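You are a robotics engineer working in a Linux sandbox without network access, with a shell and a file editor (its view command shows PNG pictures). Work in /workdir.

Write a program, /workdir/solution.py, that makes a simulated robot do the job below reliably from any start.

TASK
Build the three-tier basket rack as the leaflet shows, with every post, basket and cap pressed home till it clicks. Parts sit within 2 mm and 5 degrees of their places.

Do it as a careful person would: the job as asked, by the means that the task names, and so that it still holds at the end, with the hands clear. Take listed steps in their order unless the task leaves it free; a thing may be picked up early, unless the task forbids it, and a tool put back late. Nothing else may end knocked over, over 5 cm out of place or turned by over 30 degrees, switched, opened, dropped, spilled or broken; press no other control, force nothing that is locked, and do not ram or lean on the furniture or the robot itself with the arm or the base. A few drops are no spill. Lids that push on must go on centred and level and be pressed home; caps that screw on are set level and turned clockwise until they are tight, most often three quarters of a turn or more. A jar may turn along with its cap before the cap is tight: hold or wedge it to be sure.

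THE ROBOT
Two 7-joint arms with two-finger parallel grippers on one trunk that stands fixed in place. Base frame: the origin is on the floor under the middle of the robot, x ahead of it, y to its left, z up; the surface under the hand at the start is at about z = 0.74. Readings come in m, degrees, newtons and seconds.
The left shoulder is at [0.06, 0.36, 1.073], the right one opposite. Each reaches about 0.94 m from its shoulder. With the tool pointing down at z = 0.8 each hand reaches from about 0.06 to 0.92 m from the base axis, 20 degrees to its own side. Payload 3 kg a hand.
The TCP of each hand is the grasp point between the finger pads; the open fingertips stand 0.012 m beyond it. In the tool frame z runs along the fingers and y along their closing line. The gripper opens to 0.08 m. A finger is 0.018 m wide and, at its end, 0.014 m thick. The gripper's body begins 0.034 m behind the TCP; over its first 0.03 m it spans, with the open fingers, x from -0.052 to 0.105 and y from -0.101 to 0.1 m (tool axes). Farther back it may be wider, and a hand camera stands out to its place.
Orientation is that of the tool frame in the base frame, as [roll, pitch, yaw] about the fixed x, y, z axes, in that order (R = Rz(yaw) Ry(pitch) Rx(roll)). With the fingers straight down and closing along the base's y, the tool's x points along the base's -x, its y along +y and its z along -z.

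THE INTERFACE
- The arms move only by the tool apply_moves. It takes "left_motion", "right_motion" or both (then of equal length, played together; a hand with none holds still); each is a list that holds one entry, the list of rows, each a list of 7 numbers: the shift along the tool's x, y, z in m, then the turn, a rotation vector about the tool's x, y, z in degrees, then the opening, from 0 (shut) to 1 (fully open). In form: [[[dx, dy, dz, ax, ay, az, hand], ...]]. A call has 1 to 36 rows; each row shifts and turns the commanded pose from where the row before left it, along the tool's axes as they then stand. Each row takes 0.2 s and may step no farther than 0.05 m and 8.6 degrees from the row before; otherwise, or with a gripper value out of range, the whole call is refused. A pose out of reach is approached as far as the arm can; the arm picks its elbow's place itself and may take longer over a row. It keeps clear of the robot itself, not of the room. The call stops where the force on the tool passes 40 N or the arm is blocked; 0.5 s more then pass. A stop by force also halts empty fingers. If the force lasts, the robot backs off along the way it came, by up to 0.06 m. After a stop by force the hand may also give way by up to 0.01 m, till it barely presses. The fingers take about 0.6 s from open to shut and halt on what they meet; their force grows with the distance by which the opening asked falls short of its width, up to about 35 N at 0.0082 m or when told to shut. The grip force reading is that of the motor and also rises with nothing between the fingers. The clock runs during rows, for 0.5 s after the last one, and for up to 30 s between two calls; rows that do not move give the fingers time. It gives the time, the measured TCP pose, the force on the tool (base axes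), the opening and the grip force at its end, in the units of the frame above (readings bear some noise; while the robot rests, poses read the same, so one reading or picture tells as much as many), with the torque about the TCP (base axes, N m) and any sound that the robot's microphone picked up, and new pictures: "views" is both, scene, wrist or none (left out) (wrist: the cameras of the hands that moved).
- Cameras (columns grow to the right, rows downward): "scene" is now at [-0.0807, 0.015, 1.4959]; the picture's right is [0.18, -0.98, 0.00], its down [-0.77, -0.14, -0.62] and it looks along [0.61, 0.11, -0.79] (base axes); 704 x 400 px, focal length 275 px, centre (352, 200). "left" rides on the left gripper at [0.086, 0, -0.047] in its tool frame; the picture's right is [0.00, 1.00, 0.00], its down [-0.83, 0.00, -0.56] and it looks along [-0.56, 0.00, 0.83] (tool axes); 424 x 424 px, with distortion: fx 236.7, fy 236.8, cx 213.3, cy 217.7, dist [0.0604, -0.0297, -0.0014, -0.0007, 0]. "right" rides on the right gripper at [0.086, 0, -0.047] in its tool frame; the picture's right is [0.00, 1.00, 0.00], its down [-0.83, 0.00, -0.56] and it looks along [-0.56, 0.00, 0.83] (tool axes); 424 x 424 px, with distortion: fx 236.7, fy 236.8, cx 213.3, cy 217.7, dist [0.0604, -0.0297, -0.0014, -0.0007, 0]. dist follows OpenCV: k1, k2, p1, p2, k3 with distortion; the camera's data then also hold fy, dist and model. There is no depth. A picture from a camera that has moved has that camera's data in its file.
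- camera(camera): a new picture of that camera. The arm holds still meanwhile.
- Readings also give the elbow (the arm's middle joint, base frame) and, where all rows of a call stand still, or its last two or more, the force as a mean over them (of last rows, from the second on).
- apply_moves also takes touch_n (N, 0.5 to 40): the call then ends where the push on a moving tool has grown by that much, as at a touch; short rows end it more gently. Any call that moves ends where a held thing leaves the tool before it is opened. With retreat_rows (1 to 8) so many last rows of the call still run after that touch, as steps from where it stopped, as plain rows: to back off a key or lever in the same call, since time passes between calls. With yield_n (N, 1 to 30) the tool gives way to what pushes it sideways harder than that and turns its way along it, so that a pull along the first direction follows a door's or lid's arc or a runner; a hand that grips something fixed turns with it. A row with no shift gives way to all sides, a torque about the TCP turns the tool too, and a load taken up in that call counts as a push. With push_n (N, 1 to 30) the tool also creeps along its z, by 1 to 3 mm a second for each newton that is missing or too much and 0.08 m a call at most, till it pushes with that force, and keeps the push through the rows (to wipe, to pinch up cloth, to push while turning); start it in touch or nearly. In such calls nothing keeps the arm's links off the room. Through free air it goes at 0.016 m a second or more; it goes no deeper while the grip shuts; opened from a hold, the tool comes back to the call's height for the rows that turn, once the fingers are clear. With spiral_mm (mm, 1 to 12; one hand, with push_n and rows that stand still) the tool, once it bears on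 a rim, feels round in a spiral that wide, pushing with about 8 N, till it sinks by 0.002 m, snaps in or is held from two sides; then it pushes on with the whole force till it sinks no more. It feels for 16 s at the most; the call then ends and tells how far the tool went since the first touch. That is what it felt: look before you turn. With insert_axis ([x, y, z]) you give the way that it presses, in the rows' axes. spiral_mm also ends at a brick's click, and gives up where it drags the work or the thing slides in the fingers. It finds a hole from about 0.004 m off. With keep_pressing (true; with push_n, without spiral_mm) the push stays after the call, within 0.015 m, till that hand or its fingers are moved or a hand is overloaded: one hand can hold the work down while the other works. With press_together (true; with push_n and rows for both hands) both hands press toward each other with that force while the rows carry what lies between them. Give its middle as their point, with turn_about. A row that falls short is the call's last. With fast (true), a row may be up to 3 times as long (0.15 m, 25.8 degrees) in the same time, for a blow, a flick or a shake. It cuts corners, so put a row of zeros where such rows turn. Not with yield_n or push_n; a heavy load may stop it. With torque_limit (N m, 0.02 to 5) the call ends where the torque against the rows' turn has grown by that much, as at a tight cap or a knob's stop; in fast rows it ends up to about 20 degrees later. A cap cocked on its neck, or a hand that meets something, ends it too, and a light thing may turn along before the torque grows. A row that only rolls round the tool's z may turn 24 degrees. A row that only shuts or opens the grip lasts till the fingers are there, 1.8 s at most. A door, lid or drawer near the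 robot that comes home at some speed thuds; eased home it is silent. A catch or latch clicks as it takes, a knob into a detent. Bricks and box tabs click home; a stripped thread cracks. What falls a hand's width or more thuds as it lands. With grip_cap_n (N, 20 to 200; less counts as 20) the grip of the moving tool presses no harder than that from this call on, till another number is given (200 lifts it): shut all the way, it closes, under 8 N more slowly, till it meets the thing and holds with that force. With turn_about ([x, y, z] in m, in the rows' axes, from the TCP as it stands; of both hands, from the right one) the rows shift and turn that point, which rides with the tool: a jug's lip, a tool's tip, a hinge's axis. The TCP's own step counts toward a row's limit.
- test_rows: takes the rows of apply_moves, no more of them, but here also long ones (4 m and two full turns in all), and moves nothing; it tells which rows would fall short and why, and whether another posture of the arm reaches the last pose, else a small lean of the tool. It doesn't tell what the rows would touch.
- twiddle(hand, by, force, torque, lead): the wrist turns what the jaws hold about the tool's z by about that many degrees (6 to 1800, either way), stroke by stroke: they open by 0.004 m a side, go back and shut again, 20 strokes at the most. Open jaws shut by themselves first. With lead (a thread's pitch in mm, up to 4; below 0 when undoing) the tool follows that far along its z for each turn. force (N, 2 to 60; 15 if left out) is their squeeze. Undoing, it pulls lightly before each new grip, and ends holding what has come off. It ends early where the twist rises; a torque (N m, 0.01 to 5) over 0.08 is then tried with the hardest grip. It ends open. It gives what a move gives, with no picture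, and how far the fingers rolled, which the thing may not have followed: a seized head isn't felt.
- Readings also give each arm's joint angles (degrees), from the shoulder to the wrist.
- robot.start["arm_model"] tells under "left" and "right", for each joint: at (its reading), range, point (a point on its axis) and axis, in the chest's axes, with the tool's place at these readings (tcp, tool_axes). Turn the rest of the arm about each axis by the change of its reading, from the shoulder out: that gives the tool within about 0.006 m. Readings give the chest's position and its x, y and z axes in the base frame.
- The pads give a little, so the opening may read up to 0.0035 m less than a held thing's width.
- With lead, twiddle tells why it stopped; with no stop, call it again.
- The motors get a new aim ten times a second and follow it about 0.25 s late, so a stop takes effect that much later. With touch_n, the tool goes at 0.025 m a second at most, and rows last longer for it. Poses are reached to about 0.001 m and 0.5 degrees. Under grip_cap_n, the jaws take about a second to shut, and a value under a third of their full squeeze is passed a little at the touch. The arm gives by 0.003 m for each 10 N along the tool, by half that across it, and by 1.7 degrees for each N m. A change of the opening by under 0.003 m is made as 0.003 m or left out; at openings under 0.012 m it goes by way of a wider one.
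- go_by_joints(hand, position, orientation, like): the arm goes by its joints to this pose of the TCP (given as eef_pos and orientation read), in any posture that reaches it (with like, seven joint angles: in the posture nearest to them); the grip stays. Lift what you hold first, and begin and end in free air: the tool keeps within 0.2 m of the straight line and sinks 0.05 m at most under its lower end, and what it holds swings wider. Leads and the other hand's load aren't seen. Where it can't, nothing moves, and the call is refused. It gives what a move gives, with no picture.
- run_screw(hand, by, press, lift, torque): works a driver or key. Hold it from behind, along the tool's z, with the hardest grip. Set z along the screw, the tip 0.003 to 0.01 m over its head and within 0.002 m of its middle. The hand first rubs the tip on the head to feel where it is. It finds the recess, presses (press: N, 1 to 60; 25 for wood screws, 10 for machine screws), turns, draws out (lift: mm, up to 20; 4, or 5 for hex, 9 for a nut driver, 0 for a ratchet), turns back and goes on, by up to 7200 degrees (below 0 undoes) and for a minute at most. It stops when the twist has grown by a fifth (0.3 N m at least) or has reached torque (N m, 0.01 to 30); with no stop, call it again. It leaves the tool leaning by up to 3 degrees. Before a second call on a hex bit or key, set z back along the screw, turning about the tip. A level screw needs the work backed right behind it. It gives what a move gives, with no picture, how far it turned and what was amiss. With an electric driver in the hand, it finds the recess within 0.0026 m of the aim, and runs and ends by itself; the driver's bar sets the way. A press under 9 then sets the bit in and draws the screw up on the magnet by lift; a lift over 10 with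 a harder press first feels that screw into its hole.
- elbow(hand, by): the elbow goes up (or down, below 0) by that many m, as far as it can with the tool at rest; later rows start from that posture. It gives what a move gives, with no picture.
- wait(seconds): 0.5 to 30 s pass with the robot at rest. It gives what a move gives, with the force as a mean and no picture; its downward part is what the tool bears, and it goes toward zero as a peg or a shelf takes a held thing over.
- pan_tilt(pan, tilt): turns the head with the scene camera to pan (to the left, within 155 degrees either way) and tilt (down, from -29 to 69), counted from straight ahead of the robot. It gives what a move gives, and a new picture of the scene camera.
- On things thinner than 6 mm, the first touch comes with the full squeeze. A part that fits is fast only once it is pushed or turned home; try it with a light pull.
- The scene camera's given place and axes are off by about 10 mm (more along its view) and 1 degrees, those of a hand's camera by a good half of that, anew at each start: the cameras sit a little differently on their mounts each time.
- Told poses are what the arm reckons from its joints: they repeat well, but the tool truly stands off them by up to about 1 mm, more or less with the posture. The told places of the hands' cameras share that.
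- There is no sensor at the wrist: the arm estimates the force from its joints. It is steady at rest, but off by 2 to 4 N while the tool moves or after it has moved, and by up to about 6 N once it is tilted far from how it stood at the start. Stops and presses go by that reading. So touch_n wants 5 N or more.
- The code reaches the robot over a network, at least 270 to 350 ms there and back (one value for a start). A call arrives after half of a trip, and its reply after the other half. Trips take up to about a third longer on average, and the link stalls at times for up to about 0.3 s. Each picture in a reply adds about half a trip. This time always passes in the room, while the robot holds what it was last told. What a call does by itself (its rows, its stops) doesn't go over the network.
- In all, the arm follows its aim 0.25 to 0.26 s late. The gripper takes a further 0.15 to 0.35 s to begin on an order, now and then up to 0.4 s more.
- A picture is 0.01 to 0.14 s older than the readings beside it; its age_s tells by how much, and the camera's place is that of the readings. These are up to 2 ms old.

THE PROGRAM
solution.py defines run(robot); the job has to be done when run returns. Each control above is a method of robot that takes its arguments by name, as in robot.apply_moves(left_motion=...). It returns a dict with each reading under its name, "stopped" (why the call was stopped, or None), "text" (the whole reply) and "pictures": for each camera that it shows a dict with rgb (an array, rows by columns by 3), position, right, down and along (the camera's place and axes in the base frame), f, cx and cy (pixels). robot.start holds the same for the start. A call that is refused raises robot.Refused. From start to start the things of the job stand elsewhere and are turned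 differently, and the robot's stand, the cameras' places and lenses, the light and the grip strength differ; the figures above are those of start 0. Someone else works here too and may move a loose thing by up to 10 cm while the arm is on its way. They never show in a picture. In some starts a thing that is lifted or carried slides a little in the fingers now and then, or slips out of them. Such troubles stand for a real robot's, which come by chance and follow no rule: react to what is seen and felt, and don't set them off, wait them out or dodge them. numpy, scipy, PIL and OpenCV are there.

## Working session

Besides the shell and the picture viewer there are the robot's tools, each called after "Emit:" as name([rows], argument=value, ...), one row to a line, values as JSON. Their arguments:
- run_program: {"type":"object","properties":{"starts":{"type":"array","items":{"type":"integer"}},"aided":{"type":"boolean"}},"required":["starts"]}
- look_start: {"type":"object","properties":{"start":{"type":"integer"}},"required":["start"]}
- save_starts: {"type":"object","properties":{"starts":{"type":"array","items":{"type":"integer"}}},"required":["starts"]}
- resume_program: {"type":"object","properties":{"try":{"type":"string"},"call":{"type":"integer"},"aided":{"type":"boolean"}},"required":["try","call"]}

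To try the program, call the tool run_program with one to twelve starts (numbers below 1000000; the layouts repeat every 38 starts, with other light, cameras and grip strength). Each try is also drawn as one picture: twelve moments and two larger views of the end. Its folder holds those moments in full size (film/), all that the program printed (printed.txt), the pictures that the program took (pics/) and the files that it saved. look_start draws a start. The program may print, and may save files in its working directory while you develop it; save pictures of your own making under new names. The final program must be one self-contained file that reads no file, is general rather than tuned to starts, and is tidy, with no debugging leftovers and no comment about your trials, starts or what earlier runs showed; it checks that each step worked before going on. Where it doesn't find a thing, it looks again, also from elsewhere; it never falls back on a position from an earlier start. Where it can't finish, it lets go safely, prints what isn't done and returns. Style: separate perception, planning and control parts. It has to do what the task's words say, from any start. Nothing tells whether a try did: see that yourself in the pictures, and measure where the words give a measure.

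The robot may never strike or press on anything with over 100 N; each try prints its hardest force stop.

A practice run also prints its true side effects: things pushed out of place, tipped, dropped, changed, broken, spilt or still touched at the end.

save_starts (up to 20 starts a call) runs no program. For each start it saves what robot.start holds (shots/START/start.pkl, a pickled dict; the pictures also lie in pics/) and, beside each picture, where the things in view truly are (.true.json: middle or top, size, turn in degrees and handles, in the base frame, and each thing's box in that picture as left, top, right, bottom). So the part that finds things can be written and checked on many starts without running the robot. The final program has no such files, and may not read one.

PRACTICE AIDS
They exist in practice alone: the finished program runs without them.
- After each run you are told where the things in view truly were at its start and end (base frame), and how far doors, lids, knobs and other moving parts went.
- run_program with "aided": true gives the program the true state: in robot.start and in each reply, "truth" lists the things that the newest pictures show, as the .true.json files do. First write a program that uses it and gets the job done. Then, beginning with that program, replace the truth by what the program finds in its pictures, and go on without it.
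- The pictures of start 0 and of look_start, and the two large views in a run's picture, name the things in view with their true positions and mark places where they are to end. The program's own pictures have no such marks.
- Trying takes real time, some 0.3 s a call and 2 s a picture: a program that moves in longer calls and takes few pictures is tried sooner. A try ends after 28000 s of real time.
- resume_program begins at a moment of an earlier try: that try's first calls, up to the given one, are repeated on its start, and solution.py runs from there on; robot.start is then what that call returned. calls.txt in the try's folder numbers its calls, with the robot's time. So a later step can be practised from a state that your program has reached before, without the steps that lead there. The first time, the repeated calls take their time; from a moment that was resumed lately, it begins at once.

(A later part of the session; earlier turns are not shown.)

```bash
cd /workdir/dev; wc -l src/*; cat build.py; cat src/00_head.py src/04_shapes.py src/05_world.py
```

```text
   161 src/00_head.py
    32 src/04_shapes.py
   201 src/05_world.py
   142 src/10_view.py
   200 src/11_basket.py
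   284 src/12_parts.py
   263 src/13_survey.py
    74 src/20_reach.py
    92 src/21_room.py
   563 src/22_plans.py
   180 src/30_arm.py
   541 src/40_job.py
  2733 total
import sys,glob,os
os.chdir('/workdir/dev')
src=''.join(open(f).read() for f in sorted(glob.glob('src/*.py')))
open('/workdir/dev/sol.py','w').write(src.rstrip()+'\n')
if len(sys.argv)>1:
    open('/workdir/solution.py','w').write(src.rstrip()+'\n'+''.join('\n\n'+open(f).read() for f in sys.argv[1:] if f!='final'))
"""Builds the three-tier basket rack in the order of its leaflet.

Blue basket, four posts, pink basket, four posts, yellow basket, four caps, two dividers.
The file has four parts: geometry, perception, planning and control. Lengths are in metres,
angles in degrees unless they are rotation vectors, and poses are 4 x 4 matrices.
"""
import collections
import contextlib
import copy
import functools
import itertools
from dataclasses import dataclass, field, replace

import cv2
import numpy as np
from scipy import ndimage
from scipy.optimize import least_squares, minimize
from scipy.spatial import cKDTree
from scipy.spatial.transform import Rotation

# ======================================================================================
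# Geometry: the parts, the hand, and poses
# ======================================================================================

UP = np.array([0.0, 0.0, 1.0])
TABLE_GUESS = 0.74
BOARD_HEIGHT = 0.009
LEAFLET_HEIGHT, TUB_HEIGHT = 0.3, 0.11

# A basket's frame lies in the middle of its perforated floor, with x along its length.
BASKET_HALF, FLOOR_HALF = np.array([0.116, 0.074]), np.array([0.096, 0.056])
HOLE_PITCH = np.array([0.013464, 0.0132])
HOLE_INDEX = np.array([(i, j) for i in np.arange(13) - 6 for j in np.arange(8) - 3.5
                       if not (i == 0 and abs(j) < 1)])
HOLES = np.column_stack([HOLE_INDEX * HOLE_PITCH, np.zeros(len(HOLE_INDEX))])
SOCKET_HEIGHT = 0.044
SOCKETS = np.array([(x * 0.1044, y * 0.0623, SOCKET_HEIGHT) for x in (1, -1) for y in (1, -1)])
RIM_HEIGHT, RIM_MIDDLE = 0.037, 0.0682
SLOT_OFFSET = 0.0337
WALL_SLOPE, WALL_MIDDLE = 12, (0.0675, 0.0304)          # of a long wall together with its skirt
FLOOR_HALF_THICKNESS = 0.0015
FOOT_HEIGHT = 0.010
TIER_PITCH = 0.088

# Posts and caps have their frame at the tip of the spigot, with z along their axis.
# A profile is a list of (radius, height) rings.
POST_PROFILE = np.array([(0.007, 0.001), (0.007, 0.012), (0.0083, 0.012), (0.0083, 0.088)])
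CAP_PROFILE = np.array([(0.0069, 0), (0.0069, 0.010), (0.0107, 0.010), (0.0101, 0.021),
                        (0.007, 0.023), (0.002, 0.024)])
POST_LENGTH, POST_RADIUS = 0.088, 0.0083
SPIGOTS = {'post': 0.012, 'cap': 0.010}
ON_THE_RIM = {'post': 0.0115, 'cap': 0.0106}            # height over home of a part that misses its socket

# A divider's frame lies in the middle of its lower edge, with x along that edge.
DIVIDER_HEIGHT, DIVIDER_SHOULDER = 0.050, 0.037

# A board's frame lies under the middle of its divider, with x pointing to the row of posts.
BOARD_LOW, BOARD_HIGH = np.array([-0.035, -0.13]), np.array([0.23, 0.13])
BOARD_POSTS = np.array([(0.058, y, 0) for y in (-0.09, -0.03, 0.03, 0.09)])
BOARD_RINGS = np.array([(0.003, y, 0) for y in (-0.105, 0.105)])

SHOULDERS = {'left': np.array([0.06, 0.36, 1.073]), 'right': np.array([0.06, -0.36, 1.073])}
SIDES = {'left': 1, 'right': -1}
FULL_GAP = 0.08
FINGERTIP = 0.012
CAMERA_PLACE = np.array([0.086, 0.0, -0.047])
FINGERS_DOWN = np.diag([-1.0, 1.0, -1.0])


CLOCK = 0  #DBG
import pickle; PICTURES = itertools.count()  #DBG
def plain(x): return [plain(i) for i in x] if isinstance(x, list) else (type(x).__name__, {k: plain(v) for k, v in vars(x).items()}) if hasattr(x, '__dataclass_fields__') else x  #DBG
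def dump(tag, views, **data): pickle.dump((CLOCK, tag, [(v.number, v.arm.name, v.arm.mount, v.tool, v.gap) for v in views if v], data), open('events.pkl', 'ab'))  #DBG


def log(*items):  #DBG
    open('log.txt', 'a').write(' '.join(['%5.0f' % CLOCK, *map(str, items)]) + '\n')  #DBG


def fmt(pose):  #DBG
    a = Rotation.from_matrix(pose[:3, :3]).as_euler('xyz', degrees=True)  #DBG
    return '(%.1f %.1f %.1f | %.1f %.1f %.1f)' % (*(pose[:3, 3] * 1e3), *a)  #DBG


def frame(position=(0, 0, 0), rotvec=(0, 0, 0)):
    pose = np.eye(4)
    pose[:3, :3] = Rotation.from_rotvec(rotvec).as_matrix()
    pose[:3, 3] = position
    return pose


def level_frame(position, yaw):
    return frame(position, np.radians(yaw) * UP)


def axis_frame(position, axis):
    """The frame at position whose z is the given axis."""
    hinge = np.cross(UP, axis)
    sine = np.linalg.norm(hinge)
    return frame(position, np.arctan2(sine, axis[2]) * (hinge / sine if sine > 1e-9 else np.eye(3)[0]))


def transform(pose, points):
    return np.asarray(points, float) @ pose[:3, :3].T + pose[:3, 3]


def inverse(pose):
    return np.linalg.inv(pose)


def shifted(pose, shift):
    """The pose moved by a shift given in the base frame."""
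    return frame(shift) @ pose


def at_height(pose, z):
    return shifted(pose, (z - pose[2, 3]) * UP)


def yaw_of(pose):
    return np.degrees(np.arctan2(pose[1, 0], pose[0, 0]))


def tilt_of(pose):
    return np.degrees(np.arccos(np.clip(pose[2, 2], -1, 1)))


def wrap(angle, period=360):
    return (angle + period / 2) % period - period / 2


def unit(vector):
    return np.asarray(vector, float) / np.linalg.norm(vector, axis=-1, keepdims=True)


def difference(pose, other):
    """Distance and angle between two poses."""
    turn = Rotation.from_matrix(pose[:3, :3].T @ other[:3, :3])
    return np.linalg.norm(pose[:3, 3] - other[:3, 3]), np.degrees(turn.magnitude())


def is_near(pose, other, distance, angle):
    return np.linalg.norm(pose[:3, 3] - other[:3, 3]) < distance and difference(pose, other)[1] < angle


def tool_pose(position, yaw=0.0, lean=0.0, roll=0.0):
    """Fingers down, turned by yaw; a positive lean raises the side of the hand camera."""
    pose = level_frame(position, yaw)
    pose[:3, :3] = pose[:3, :3] @ FINGERS_DOWN
    return pose @ frame(rotvec=np.radians([roll, lean, 0]))


def tool_angles(pose):
    """The yaw, lean and roll that tool_pose takes to give this orientation."""
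    _, _, z, w = Rotation.from_matrix(pose[:3, :3] @ FINGERS_DOWN).as_quat()
    yaw = wrap(np.degrees(2 * np.arctan2(z, w)))
    swing = Rotation.from_matrix(tool_pose((0, 0, 0), yaw)[:3, :3].T @ pose[:3, :3])
    roll, lean, _ = swing.as_rotvec(degrees=True)
    return np.array([yaw, lean, roll])


# ======================================================================================
# Geometry: shapes, and what is known about the table
# ======================================================================================

def box(low, high):
    return np.array(list(itertools.product(*zip(low, high))), float)


def rings(profile, count=24):
    angles = np.arange(count) * 2 * np.pi / count
    return np.array([(r * np.cos(a), r * np.sin(a), z) for r, z in profile for a in angles])


def plate(*edges):
    """A thin upright plate through the given (half width, height) edges."""
    return np.array([(x * half, y, z) for half, z in edges for x in (1, -1) for y in (0.001, -0.001)])


BASKET_CORNERS = np.pad(box(-BASKET_HALF, BASKET_HALF), ((0, 0), (0, 1)))
BASKET_HULL = np.vstack([box((-0.116, -0.068, 0.026), (0.116, 0.068, SOCKET_HEIGHT)),
                         box((-0.110, -0.074, 0.026), (0.110, 0.074, SOCKET_HEIGHT)),
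                         box((*-FLOOR_HALF, -0.001), (*FLOOR_HALF, 0.0))])

# The convex pieces of each part.
BODIES = {'post': [rings(POST_PROFILE[:2]), rings(POST_PROFILE[2:])],
          'cap': [rings(CAP_PROFILE[:2]), rings(CAP_PROFILE[2:])],
          'cap in ring': [rings([(0.0105, 0), (0.0105, 0.006)]), rings(CAP_PROFILE[2:])],
          'divider': [plate((0.0525, 0), (0.058, DIVIDER_SHOULDER)),
                      plate((0.022, DIVIDER_SHOULDER), (0.016, DIVIDER_HEIGHT))]}
MIDDLES = {kind: np.vstack(bodies)[:, 2].max() / 2 * UP for kind, bodies in BODIES.items()}


def block(low, high, step=0.008):
    """Points that fill a box."""
    axes = [np.linspace(a, b, int(np.ceil((b - a) / step)) + 1) for a, b in zip(low, high)]
    return np.stack(np.meshgrid(*axes), -1).reshape(-1, 3)


def basket_points():
    points = block((*-BASKET_HALF, 0), (*BASKET_HALF, SOCKET_HEIGHT))
    x, y, z = np.abs(points).T
    points[:, 2] = np.where(x < 0.06, np.minimum(z, RIM_HEIGHT), z)
    return points[(x > 0.1) | (y > 0.06) | (z == 0)]


COLOURS = ('blue', 'pink', 'yellow')
LEAFLET = ['blue'] + 4 * ['post'] + ['pink'] + 4 * ['post'] + ['yellow'] + 4 * ['cap'] + 2 * ['divider']
POINTS = {'post': rings([(POST_RADIUS, z) for z in np.linspace(0, POST_LENGTH, 12)], 6),
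          'cap': rings(CAP_PROFILE, 8),
          'divider': block((-0.058, 0, 0), (0.058, 0, DIVIDER_HEIGHT)),
          **dict.fromkeys(COLOURS, basket_points())}
HOLDER_POINTS = np.vstack([rings([(0.011, 0.004), (0.011, 0.011)], 8) + post for post in BOARD_POSTS]
                          + [rings([(0.0105, 0.006)], 8) + ring for ring in BOARD_RINGS]
                          + [block((-0.005, -0.056, 0.004), (0.005, 0.056, 0.011))])


def footprint_distance(pose, points):
    """The level distance of points from a basket's outline."""
    beyond = np.abs(transform(inverse(pose), points)[..., :2]) - BASKET_HALF
    return np.linalg.norm(np.maximum(beyond, 0), axis=-1)


def name_of(kind):
    return kind + ' basket' if kind in COLOURS else kind


@dataclass(eq=False)
class Part:
    """A post, cap or divider, or a basket, whose kind is its colour."""
    kind: str
    pose: np.ndarray
    inspected: bool = False                             # whether it was seen from close by

    @property
    def middle(self):
        return transform(self.pose, MIDDLES.get(self.kind, 0.02 * UP))

    def points(self):
        return transform(self.pose, POINTS[self.kind])

    def bodies(self):
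        return [transform(self.pose, body) for body in BODIES.get(self.kind, [BASKET_HULL])]


def lies_in(basket, part):
    return part.kind not in COLOURS and footprint_distance(basket.pose, part.middle) == 0 \
        and part.middle[2] > basket.pose[2, 3] + 0.004


@dataclass
class World:
    """What is known about the table."""
    table: float = TABLE_GUESS
    front_edge: float = 0.0
    bare: np.ndarray = None                             # map of where bare wood was seen
    scenery: np.ndarray = None                          # points of things that are not ours
    boards: list = field(default_factory=list)
    loose: list = field(default_factory=list)
    spots: list = field(default_factory=list)           # pale things that await a closer look
    doubted: list = field(default_factory=list)         # finds that a closer look did not bear out
    failed: list = field(default_factory=list)          # tool poses at which a grasp did not work
    rack: np.ndarray = None                             # pose of the rack's top basket; before that, its site
    tiers: int = 0
    unpressed: bool = False                             # that basket has not clicked yet
    filled: list = field(default_factory=list)          # that basket's sockets with a post or cap
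    slotted: list = field(default_factory=list)         # its slots with a divider

    @property
    def middle(self):
        """The point midway between the places of the two dividers."""
        return np.mean([board[:3, 3] for board in self.boards], 0)

    @property
    def back_edge(self):
        """The x beyond which no parts are looked for."""
        return max(board[0, 3] for board in self.boards) + 0.34

    def within_bounds(self, point):
        """Whether a point lies where parts are looked for."""
        nearest_scenery = np.linalg.norm(self.scenery[:, :2] - point[:2], axis=1).min(initial=1.0)
        return nearest_scenery > 0.03 and self.front_edge < point[0] < self.back_edge \
            and abs(point[1] - self.middle[1]) < 0.65

    def left_to_do(self):
        """The kinds of the parts that are not home yet, in the leaflet's order."""
        done = max(0, 5 * self.tiers - 4) + len(self.filled) + len(self.slotted) - self.unpressed
        return LEAFLET[done:]

    def next_kind(self):
        return next(iter(self.left_to_do()), None)

    def next_tier(self):
        return shifted(self.rack, TIER_PITCH * UP) if self.tiers else self.rack

    def floor_height(self):
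        return self.table + FOOT_HEIGHT + (self.tiers - 1) * TIER_PITCH

    def add_tier(self, basket):
        self.tiers, self.filled = self.tiers + 1, []
        self.put(basket)

    def give_up_tier(self):
        """Counts a top basket that will not go home among the loose parts again."""
        self.tiers, self.filled, self.unpressed = self.tiers - 1, list(range(4)), False
        self.loose.append(Part(COLOURS[self.tiers], self.rack))
        self.rack = at_height(self.rack, self.floor_height())

    def parts(self, kind):
        return [part for part in self.loose if part.kind == kind]

    def missing(self):
        """The kinds of small parts of which fewer are known than are still needed."""
        return [kind for kind in ('post', 'cap', 'divider') if len(self.parts(kind)) < self.left_to_do().count(kind)]

    def in_a_basket(self, part):
        return any(lies_in(basket, part) for basket in self.baskets())

    def known_at(self, point):
        """Whether a small part that is known already takes up this point."""
        return any(np.linalg.norm(part.points() - point, axis=1).min() < 0.012
                   for part in self.loose + self.rack_parts() if part.kind not in COLOURS)

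    def board_depth(self, points):
        """How far inside a board's outline the points are; negative outside."""
        local = [transform(inverse(board), points)[..., :2] for board in self.boards]
        return np.max([np.minimum(xy - BOARD_LOW, BOARD_HIGH - xy).min(-1) for xy in local], 0)

    def baskets(self):
        """The baskets that are open to the top: the loose ones, and the rack's top one."""
        top = [Part(COLOURS[self.tiers - 1], self.rack)] if self.tiers else []
        return [part for part in self.loose if part.kind in COLOURS] + top

    def in_rack(self, part):
        return part.kind in COLOURS[:self.tiers]

    def bulk(self, basket):
        """The points of a loose basket, or of the whole rack."""
        return np.vstack([part.points() for part in (self.rack_parts() if self.in_rack(basket) else [basket])])

    def with_shift(self, basket, shift):
        """The world as it would be with a loose basket, or the whole rack, shifted."""
        if self.in_rack(basket):
            return replace(self, rack=shifted(self.rack, shift))
        return replace(self, loose=[Part(part.kind, shifted(part.pose, shift)) if part.kind == basket.kind else part
                                    for part in self.loose])

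    def take(self, part):
        self.loose = [other for other in self.loose if other is not part]

    def put(self, part):
        if self.in_rack(part):
            self.rack = level_frame((*part.pose[:2, 3], self.floor_height()), yaw_of(part.pose))
        else:
            self.loose.append(part)

    def ground(self, points, margin=0.0):
        """The height of the table, board or basket floor at the points; the margin widens the latter two."""
        height = self.table + BOARD_HEIGHT * (self.board_depth(points) > -margin)
        for basket in self.baskets():
            local = transform(inverse(basket.pose), points)
            height = np.where((np.abs(local[..., :2]) < FLOOR_HALF + margin).all(-1),
                              points[..., 2] - local[..., 2] + FLOOR_HALF_THICKNESS, height)
        return height

    def seat(self, kind, place):
        """The pose of a part that is home in a socket or slot of the top basket."""
        if kind == 'divider':
            return self.rack @ level_frame((place * SLOT_OFFSET, 0, FLOOR_HALF_THICKNESS), 90)
        return self.rack @ frame(SOCKETS[place] - SPIGOTS[kind] * UP)

    def open_places(self, kind):
        if kind == 'divider':
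            return [slot for slot in (1, -1) if slot not in self.slotted]
        return [socket for socket in range(4) if socket not in self.filled]

    def rack_parts(self):
        parts = []
        for tier in range(self.tiers):
            below = (tier + 1 - self.tiers) * TIER_PITCH * UP
            parts.append(Part(COLOURS[tier], shifted(self.rack, below)))
            kind = 'cap' if tier == 2 else 'post'
            sockets = self.filled if tier + 1 == self.tiers else range(4)
            parts += [Part(kind, shifted(self.seat(kind, socket), below)) for socket in sockets]
        return parts + [Part('divider', self.seat('divider', slot)) for slot in self.slotted]

    def obstacles(self, without=()):
        colours = [part.kind for part in without if part.kind in COLOURS]
        return np.vstack([part.points() for part in self.loose + self.rack_parts()
                          if part not in without and part.kind not in colours]
                         + [transform(board, HOLDER_POINTS) for board in self.boards]
                         + [spot + POINTS['cap'] for spot in self.spots] + [self.scenery])
```

```bash
cd /workdir/dev; cat src/40_job.py
```

```text
# ======================================================================================
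# Control: the job
# ======================================================================================

TOUCH = 6                       # newtons
RIM_DOUBT = 0.0018              # a tip this near to the height of a socket's rim rests on it
MOST_STEPS, MOST_TROUBLES = 160, 12             # the latter without a part being fitted
MOST_TROUBLES = 5  #DBG


class Builder:
    """Does the leaflet's steps in turn, and picks up from where things are after a trouble."""

    def __init__(self, robot):
        self.world = World()
        self.arms = {name: Arm(robot, name) for name in SIDES}
        self.first_views = [View(robot.start['pictures'][name], arm) for name, arm in self.arms.items()
                            if name in robot.start['pictures']]
        self.calibrated = set()
        self.surveys = 0
        self.surveyed = False

    def build(self):
        troubles = collections.Counter()
        for _ in range(MOST_STEPS):
            left_to_do = len(self.world.left_to_do())
            if not left_to_do or troubles[left_to_do] >= MOST_TROUBLES:
                break
            try:
                self.next_step()
            except Trouble as trouble:
                print(f'Trying again: {trouble}.')
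                log('TROUBLE', trouble)  #DBG
                troubles[left_to_do] += 1
                self.surveyed = self.surveyed and not isinstance(trouble, Missing)
                self.get_clear()

    def next_step(self):
        dump('state', [], world=plain(self.world), surveyed=self.surveyed, arms={n: (a.mount, plain(a.load), a.held_gap, a.aim, a.opening) for n, a in self.arms.items()})  #DBG
        arm = next((arm for arm in self.arms.values() if arm.load), None)
        if arm and self.surveyed and ready_to_fit(self.world, arm.load):
            self.fit(arm)
        elif arm:
            self.put_aside(arm)
        elif not self.surveyed:
            self.take_stock()
        elif self.world.unpressed:
            self.press_basket()
        else:
            self.fetch(self.world.next_kind())

    # ---- Getting about ------------------------------------------------------------------

    def travel(self, arm, goal, pivot=(0, 0, 0)):
        for other in self.arms.values():
            if other is not arm:
                self.park(other)
        self.go(arm, goal, pivot)

    def go(self, arm, goal, pivot=(0, 0, 0)):
        arm.move(*plan_route(self.world, arm.name, arm.aim, goal, arm.opening, arm.load, pivot), pivot=pivot)

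    def park(self, arm):
        place = parking_pose(self.world, arm.name)
        if difference(arm.aim, place)[0] > 0.02:
            self.go(arm, place)
        arm.untwist()

    def get_clear(self):
        """Raises the hands off whatever they were at."""
        for arm in self.arms.values():
            with contextlib.suppress(Trouble):
                height = min(0.08, self.world.table + 0.36 - arm.aim[2, 3])
                if height > 0.01:
                    arm.move(within_reach(arm.name, shifted(arm.aim, height * UP)), step=0.02)
                if arm.twist() > 100:
                    self.park(arm)

    def view_from(self, arm, pose, opening=0.06):
        if not arm.load:
            arm.opening = opening
        self.travel(arm, within_reach(arm.name, pose))
        return arm.look()

    # ---- Looking ------------------------------------------------------------------------

    def take_stock(self):
        """Finds the parts that are still to be fitted, looking closer as long as one is missing."""
        world = self.world
        self.survey()
        self.identify_spots()
        for place in hiding_places(world):
            views = self.inspect(place) if world.missing() else None
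            if views:
                world.spots = find_spots(views, world)
                dump('nook', views, world=plain(world))  #DBG
                self.identify_spots()
        log('stock', {k: len(world.parts(k)) for k in POINTS})  #DBG
        self.surveyed = True

    def identify_spots(self):
        world = self.world
        while world.spots and world.missing():
            spot = world.spots[0]
            views = None if world.known_at(spot + 0.01 * UP) else self.inspect(spot)
            part = views and sight_spot(world, views, spot)
            if views: dump('spot', views, world=plain(world), spot=spot, result=plain(part)); log('   spot', spot.round(3), part and (part.kind, fmt(part.pose)))  #DBG
            world.loose += [part] if part else []
            del world.spots[0]
        world.spots = []

    def inspect(self, spot):
        """Two views of a spot from close by, or None if the hands cannot get near."""
        plan = plan_inspection(self.world, spot)
        views = plan and [self.view_from(self.arms[plan[0]], pose) for pose in plan[1]]
        if views:
            refine_baskets(self.world, views, spot)
        return views

    def survey(self):
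        """Looks over the whole table from above; at first, also calibrates the cameras."""
        world, views, self.first_views = self.world, self.first_views, []
        self.surveys += 1
        if not world.boards:
            views += [self.view_from(arm, opening_view(world, arm.name, self.surveys), FULL_GAP)
                      for arm in self.arms.values()]
        area = work_area(world, views)
        if area is None:
            raise Missing('the baskets were not found')
        for arm in self.arms.values():
            views += [self.view_from(arm, pose, FULL_GAP) for pose in survey_views(world, arm.name, area, self.surveys)]
            if arm.name not in self.calibrated:
                self.calibrate(arm, rough_basket(views, 'blue', world.table))
        for view in views:
            view.update()
        read_table(views, world)
        log('survey', {k: len(world.parts(k)) for k in POINTS}, 'table', round(world.table, 4), 'edge', world.front_edge)  #DBG
        dump('survey', views, world=plain(world))  #DBG
        if not world.boards:
            raise Missing('the boards with the parts were not found')

    def calibrate(self, arm, guess):
        """Finds how the hand camera really sits, from views of the blue basket's floor."""
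        if guess is None:
            raise Missing('the blue basket was not found')
        sightings = []
        for pose in calibration_views(arm.name, guess):
            arm.opening = FULL_GAP
            arm.move(pose) if sightings else self.travel(arm, pose)
            sighting = search_basket(arm.look(), 'blue', guess)
            if sighting:
                sightings.append(sighting)
                guess = level_frame((*sighting.pose[:2, 3], guess[2, 3]), yaw_of(sighting.pose))
        if len(sightings) < 4:
            raise Missing('the blue basket was not seen well enough')
        mount, pose, miss = solve_mount(sightings, self.world.table + FOOT_HEIGHT, 0.003 if self.calibrated else 0.01)
        log('calibrated', arm.name, len(sightings), round(miss, 2), mount.round(4), fmt(pose))  #DBG
        if miss > 1.5:
            raise Missing('the blue basket moved while it was looked at')
        share = 0.5 if self.calibrated else 1.0
        self.world.table += share * (pose[2, 3] - FOOT_HEIGHT - self.world.table)
        arm.mount = mount
        self.calibrated.add(arm.name)

    def locate(self, part, view):
        """Renews a loose part's pose from a view close to it."""
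        pose = sight_loose(part, view)
        dump('locate', [view], part=plain(part), result=pose)  #DBG
        log('   locate', part.kind, fmt(part.pose), '->', pose is not None and fmt(pose))  #DBG
        if pose is None:
            self.world.doubted.append(part)
            raise Missing(f'the {name_of(part.kind)} is not where it was')
        part.pose, part.inspected = pose, True
        if self.world.in_rack(part):
            self.world.put(part)

    def locate_rack(self, view, as_seen=False):
        """Renews the rack's pose. False if it has moved, or the hand had to go and look for it."""
        world, arm = self.world, view.arm
        before, pose = world.rack, sight_rack(world, view)
        dump('rack', [view], before=before, tiers=self.world.tiers, result=pose)  #DBG
        seen_at_once = pose is not None
        for overview in rack_overviews(world, arm.aim):
            if pose is None:
                log('   rack not seen')  #DBG
                view = self.view_from(arm, overview)
                pose = sight_rack(world, view.past(arm.load))
        if pose is None:
            raise Trouble('the rack was not seen')
        world.rack = pose if as_seen else at_known_height(view, pose, world.floor_height())
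        log('   rack', fmt(pose))  #DBG
        distance, angle = difference(before, world.rack)
        return seen_at_once and distance < 0.015 and angle < 8

    def locate_load(self, arm, view):
        pose = sight_load(view, arm.load)
        dump('load', [view], part=plain(arm.load), result=pose)  #DBG
        if pose is None:
            log('   load not seen')  #DBG
        else:
            arm.load.pose = pose

    # ---- Picking up and putting down ----------------------------------------------------

    def fetch(self, kind):
        """Gets the next part into a hand, or first one that is in the way."""
        world = self.world
        if kind == 'blue':
            world.rack = plan_rack_place(world)
            log('site', fmt(world.rack))  #DBG
        self.shift_basket(plan_rack_return(world))
        part = choose_part(world, kind)
        if part is None:
            world.doubted.clear()
            raise Missing(f'no {name_of(kind)} was found')
        for _ in range(2):
            if not self.shift_basket(plan_room(world, part)):
                break
        arm, purpose = self.pick_up(part, plan_grasp)
        if purpose == 'hand over':
            arm = self.hand_over(arm)
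        if purpose != 'fit' and (purpose, part.kind) != ('hand over', 'post'):
            self.put_aside(arm)

    def shift_basket(self, plan):
        """Moves a loose basket or the whole rack over the table, if that is the plan. True if so."""
        if plan:
            basket, shift = plan
            log('shift', basket.kind, shift)  #DBG
            arm, _ = self.pick_up(basket, lambda world, part: plan_shift(world, part, [shift]))
            arm.move(shifted(arm.aim, shift), step=0.02)
            arm.push_down(SHIFT_HEIGHT + 0.012, TOUCH, step=0.002)
            self.world.put(arm.release())
            arm.move(arm.aim @ frame((0, 0, -0.06)), step=0.02)
        return bool(plan)

    def pick_up(self, part, planner):
        """Takes a part by the planner's grasp. Returns the arm, and what its hold is good for."""
        world = self.world
        log('pick', part.kind, fmt(part.pose))  #DBG
        if part.kind == 'divider' and not part.inspected:
            name, pose = facing_view(part)
            self.locate(part, self.view_from(self.arms[name], pose))
        for _ in range(4):
            planned = planner(world, part)
            if planned is None:
                world.doubted.append(part)
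                raise Missing(f'the {name_of(part.kind)} cannot be grasped')
            arm = self.arms[planned.arm]
            log('   grasp', planned.arm, planned.purpose, round(planned.cost, 2), tool_angles(planned.tool).round(), round(reach_margin(planned.arm, planned.tool), 3))  #DBG
            self.locate(part, self.view_from(arm, planned.tool @ frame((0, 0, -HOVER)), planned.opening))
            grasp = follow_grasp(world, part, planned)
            if grasp and self.reach_for(arm, part, grasp):
                break
        else:
            raise Missing(f'the {name_of(part.kind)} does not stay in place')
        if not arm.grip(part, grasp.width):
            world.failed.append(grasp.tool)
            arm.set_opening(grasp.opening)
            raise Missing(f'the fingers missed the {name_of(part.kind)}')
        world.take(part)
        if part.kind in SPIGOTS:
            arm.load.pose = between_the_pads(arm.load)
        arm.move(*plan_lift(world, arm.name, arm.aim, arm.load), step=0.01)
        return arm, grasp.purpose

    def reach_for(self, arm, part, grasp):
        """Puts the open fingers round a part. False, with the hand drawn back, if that failed."""
        before = part.pose
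        arm.move(grasp.tool @ frame((0, 0, -0.036)))
        if arm.feel(grasp.tool, 8, step=0.004):
            log('   touched at', fmt(inverse(grasp.tool) @ arm.pose))  #DBG
        arrived = difference(arm.pose, grasp.tool)[0] < 0.004
        if not arrived:
            self.world.failed.append(grasp.tool)
        elif part.kind in COLOURS:
            self.locate(part, arm.look())
            distance, angle = difference(before, part.pose)
            arrived = distance < 0.006 and angle < 4
        if not arrived:
            arm.move(grasp.tool @ frame((0, 0, -HOVER)))
        return arrived

    def hand_over(self, giver):
        """Turns a part round by passing it to the other hand."""
        taker = next(arm for arm in self.arms.values() if arm is not giver)
        kind = giver.load.kind
        log('hand over')  #DBG
        offer, take = plan_hand_over(self.world, giver.name, giver.load)
        self.travel(giver, offer)
        self.locate_load(giver, giver.look())
        offer, take = plan_hand_over(self.world, giver.name, giver.load)
        giver.move(offer)
        taker.opening = 0.04
        self.go(taker, take @ frame((0, 0, -0.12)))
        taker.move(take @ frame((0, 0, -0.035)))
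        taker.look()  #DBG
        taker.feel(take, 8, step=0.004)
        held = taker.grip(Part(kind, giver.pose @ giver.load.pose), WIDTHS[kind])
        if held:
            taker.load.pose = between_the_pads(taker.load)
            giver.release()
        else:
            taker.set_opening(0.04)
        for arm in (giver, taker) if held else (taker,):
            arm.move(arm.aim @ frame((0, 0, -0.12)))
        if not held:
            raise Trouble(f'the other hand missed the {name_of(kind)}')
        return taker

    def put_aside(self, arm):
        """Stands the held part on a clear spot; a basket or divider goes back where it was."""
        if arm.load.kind in SPIGOTS:
            self.locate_load(arm, arm.look())
        tool = plan_setting_down(self.world, arm.name, arm.load) if arm.load.kind in SPIGOTS else arm.taken_at
        if tool is None:
            raise Trouble(f'there is no room to put the {name_of(arm.load.kind)} down')
        log('put aside', arm.name, fmt(tool @ arm.load.pose), tool_angles(tool).round())  #DBG
        self.world.put(self.set_down(arm, tool))

    def set_down(self, arm, tool):
        """Lowers the load till it stands, allowing for a slide in the fingers, and lets go."""
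        self.travel(arm, shifted(tool, 0.022 * UP))
        arm.push_down(0.028, TOUCH, step=0.002)
        log('   down at', fmt(inverse(tool) @ arm.pose))  #DBG
        if arm.pose[2, 3] > tool[2, 3] + 0.016 and tool is not arm.taken_at:
            raise Missing(f'something lies where the {name_of(arm.load.kind)} was to stand')
        part = arm.release()
        part.pose = shifted(part.pose, (tool[2, 3] - arm.pose[2, 3]) * UP)
        arm.move(arm.aim @ frame((0, 0, -0.04)), step=0.02)
        return part

    # ---- Fitting ------------------------------------------------------------------------

    def fit(self, arm):
        kind = arm.load.kind
        log('fit', kind, arm.name)  #DBG
        if kind == 'blue':
            self.lay_base(arm)
        elif kind in COLOURS:
            self.stack_basket(arm)
        elif kind == 'divider':
            self.slot_divider(arm)
        else:
            self.plug_in(arm)

    def lay_base(self, arm):
        world = self.world
        self.locate_load(arm, arm.look())
        basket = self.set_down(arm, basket_placing(arm.name, arm.load.pose, world.rack)[0])
        world.add_tier(basket)
        arm.rise(0.04)
        self.locate_rack(arm.look())

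    def hover_over(self, arm, place, height):
        """Brings the held part over its place, and measures both in one picture."""
        for _ in range(3):
            cost, home = plan_fitting(self.world, arm.name, arm.load.kind, arm.load.pose, place)
            if not np.isfinite(cost):
                break
            view = self.view_from(arm, shifted(home, height * UP))
            self.locate_load(arm, view)
            if self.locate_rack(view.past(arm.load)):
                return refit(self.world, arm.load, place, home)
        raise Trouble(f'the place of the {name_of(arm.load.kind)} is out of reach')

    def plug_in(self, arm):
        """Puts the held post or cap into a socket and presses it home."""
        world, kind = self.world, arm.load.kind
        cost, socket = best_place(world, arm.name, kind, arm.load.pose)
        if not np.isfinite(cost):
            return self.put_aside(arm)
        misses = []
        for _ in range(4):
            home = self.hover_over(arm, socket, 0.04 if kind == 'post' else 0.085)
            over_rim = self.feel_for_socket(arm, home, misses)
            if -0.013 < over_rim < -RIM_DOUBT and arm.press_till_click(0.02, (20, 30)):
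                arm.release()
                world.filled.append(socket)
                return arm.rise(0.04)
            if over_rim > -0.005:
                arm.load.pose = shifted(arm.load.pose, over_rim * UP)       # it hangs deeper than was thought
            arm.rise(0.02)
        self.put_aside(arm)
        raise Trouble(f'the {kind} does not go into its socket')

    def feel_for_socket(self, arm, home, misses):
        """Tries spot after spot while the tip meets the rim. Gives its last height over the rim.

        The tool poses at which it met the rim are added to `misses`.
        """
        def tip_from_home(tool):
            return ((tool - home) @ arm.load.pose)[:3, 3]

        rim = ON_THE_RIM[arm.load.kind]
        for start in (0.006, *[0.003] * 6):
            offset = likeliest_offset([tip_from_home(tool)[:2] for tool in misses])
            arm.approach(shifted(home, offset + (rim + start) * UP))
            arm.feel(at_height(arm.aim, home[2, 3] - 0.004), TOUCH, step=0.002)
            log('   poke', fmt(inverse(home @ arm.load.pose) @ arm.pose @ arm.load.pose), arm.force)  #DBG
            over_rim = tip_from_home(arm.pose)[2] - rim
            if abs(over_rim) > RIM_DOUBT:
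                break
            misses.append(arm.pose)
        return over_rim

    def stack_basket(self, arm):
        """Sets the held basket onto the four posts."""
        for _ in range(4):
            home = self.hover_with_basket(arm)
            if self.feel_for_posts(arm, home):
                self.world.add_tier(arm.release())
                self.world.unpressed = True
                return arm.move(arm.aim @ frame((0, 0, -0.05)), step=0.02)
            arm.move(at_height(arm.aim, home[2, 3] + PEEK_HEIGHT))
        raise Trouble(f'the {name_of(arm.load.kind)} does not go onto the posts')

    def hover_with_basket(self, arm):
        """Measures the held basket and the one below in one picture; gives the tool's pose at home."""
        world = self.world
        for _ in range(3):
            home, _ = basket_placing(arm.name, arm.load.pose, world.next_tier())
            view = self.view_from(arm, peeking_pose(home, arm.load))
            log('   peek', round(transform(arm.aim, arm.load.middle)[0] - world.front_edge, 3), round(reach_margin(arm.name, peeking_pose(home, arm.load)), 3), round(clearance(arm.name, arm.aim, .02, world.scenery, arm.load), 3), (transform(arm.aim, arm.load.middle) - world.rack[:3, 3]).round(3))  #DBG
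            self.locate_load(arm, view)
            log('   held', fmt(arm.load.pose))  #DBG
            if self.locate_rack(view.past(arm.load), as_seen=True):
                home, _ = basket_placing(arm.name, arm.load.pose, world.next_tier())
                arm.move(shifted(home, PEEK_HEIGHT * UP))
                return home
        raise Trouble('the rack does not stay in place')

    def feel_for_posts(self, arm, home):
        """Lowers the held basket, and rubs it round if it sits on the posts. True once they are in."""
        arm.approach(shifted(home, 0.0145 * UP))
        for radius in (0.0018, 0.0028, None):
            arm.feel(at_height(arm.aim, home[2, 3] - 0.004), TOUCH, step=0.002)
            log('   poke', fmt(inverse(home @ arm.load.pose) @ arm.pose @ arm.load.pose), arm.force)  #DBG
            if arm.pose[2, 3] < home[2, 3] + 0.0065:
                return True
            if radius:
                arm.circle(radius)
        return False

    def press_basket(self):
        """Presses the top basket home in the middle of its floor, with shut fingers."""
        world = self.world
        nearest_first = sorted(SIDES, key=lambda name: abs(self.arms[name].aim[1, 3]))
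        name, tool = plan_pressing(world, nearest_first)
        arm = self.arms[name]
        if not self.locate_rack(self.view_from(arm, shifted(tool, 0.11 * UP), 0.0)):
            return
        arm.move(shifted(plan_pressing(world, [name])[1], 0.016 * UP))
        clicked = arm.press_till_click(0.045, (24, 32))
        arm.rise(0.1, step=0.04)
        world.unpressed = False
        if not clicked:
            world.give_up_tier()
            raise Trouble(f'the {name_of(COLOURS[world.tiers])} did not click')

    def slot_divider(self, arm):
        """Slides the held divider down its slots, trying it a little to either end if it sticks."""
        world = self.world
        cost, slot = best_place(world, arm.name, 'divider', arm.load.pose)
        if not np.isfinite(cost):
            return self.put_aside(arm)
        for along in (0, 0.002, -0.002, 0, 0.004, -0.004):
            home = self.hover_over(arm, slot, 0.075) @ frame((along, 0, 0))
            arm.approach(shifted(home, 0.046 * UP))
            if not arm.feel(at_height(arm.aim, home[2, 3] + 0.031), TOUCH, step=0.002):
                arm.rock_down(home[2, 3] + 0.009, TOUCH)
                arm.feel(at_height(arm.aim, home[2, 3] - 0.004), TOUCH)
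            log('   poke', fmt(inverse(home @ arm.load.pose) @ arm.pose @ arm.load.pose), arm.force)  #DBG
            if arm.pose[2, 3] < home[2, 3] + 0.014 and self.between_ribs(arm, slot) and self.seat_divider(arm, slot):
                world.slotted.append(slot)
                return arm.rise(0.06)
            arm.rise(0.006, step=0.002)
            arm.wait(5)                                 # a divider that is wedged works itself loose
            arm.move(at_height(arm.aim, home[2, 3] + 0.06), step=0.004)
        raise Trouble('the divider does not go into its slots')

    def between_ribs(self, arm, slot):
        """Whether a picture shows both ends of the held divider in their slots."""
        view = arm.look()
        self.locate_load(arm, view)
        rack = sight_rack(self.world, view.past(arm.load), CLOSE_FAITH)
        if rack is not None:
            self.world.rack = at_known_height(view, rack, self.world.floor_height())
        log('   in slot', fmt(inverse(self.world.seat('divider', slot)) @ arm.pose @ arm.load.pose))  #DBG
        return off_slot(self.world, slot, arm.pose @ arm.load.pose) < 0.0022

    def seat_divider(self, arm, slot):
        """Lets go of the divider and presses on its tab. Takes it again if the tab stands too high."""
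        seat = self.world.seat('divider', slot)
        tool = at_height(arm.aim, seat[2, 3] + DIVIDER_GRIP)
        divider = arm.release()
        arm.move(shifted(tool, 0.042 * UP), step=0.02)
        arm.set_opening(0.0)
        arm.move(arm.aim @ frame((0, 0.006, 0)))
        arm.push_down(0.026, 10)
        excess = arm.pose[2, 3] - FINGERTIP - DIVIDER_HEIGHT - seat[2, 3]
        log('   tab', round(excess * 1e3, 1))  #DBG
        if abs(excess) < 0.002:
            return True
        if excess < 0:
            arm.rise(0.06)
            raise Missing('the divider is not in its slots')
        arm.rise(0.01)
        arm.set_opening(0.022)
        arm.move(at_height(tool, arm.aim[2, 3]))
        arm.feel(shifted(tool, excess * UP), 8, step=0.004)
        if not arm.grip(Part('divider', at_height(divider.pose, seat[2, 3] + excess)), WIDTHS['divider']):
            arm.set_opening(0.022)
            raise Missing('the fingers missed the divider')
        return False

    def finish(self):
        """Lets go of anything that is still held, and takes the hands away."""
        for arm in self.arms.values():
            with contextlib.suppress(Trouble):
                if arm.load:
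                    self.put_aside(arm)
            with contextlib.suppress(Trouble):
                if arm.load:
                    arm.push_down(arm.aim[2, 3] - self.world.table - FINGERTIP, TOUCH, step=0.005)
                    arm.release()
                    arm.rise(0.1)
            with contextlib.suppress(Trouble):
                self.park(arm)


def run(robot):
    builder = Builder(robot)
    global BUILDER; BUILDER = builder  #DBG
    try:
        builder.build()
    except robot.Refused as refusal:
        print(f'The robot refused a call: {refusal}')
    builder.finish()
    left_to_do = builder.world.left_to_do()
    print('Not done: ' + ', '.join(left_to_do) + '.' if left_to_do else 'The rack is built.')
```

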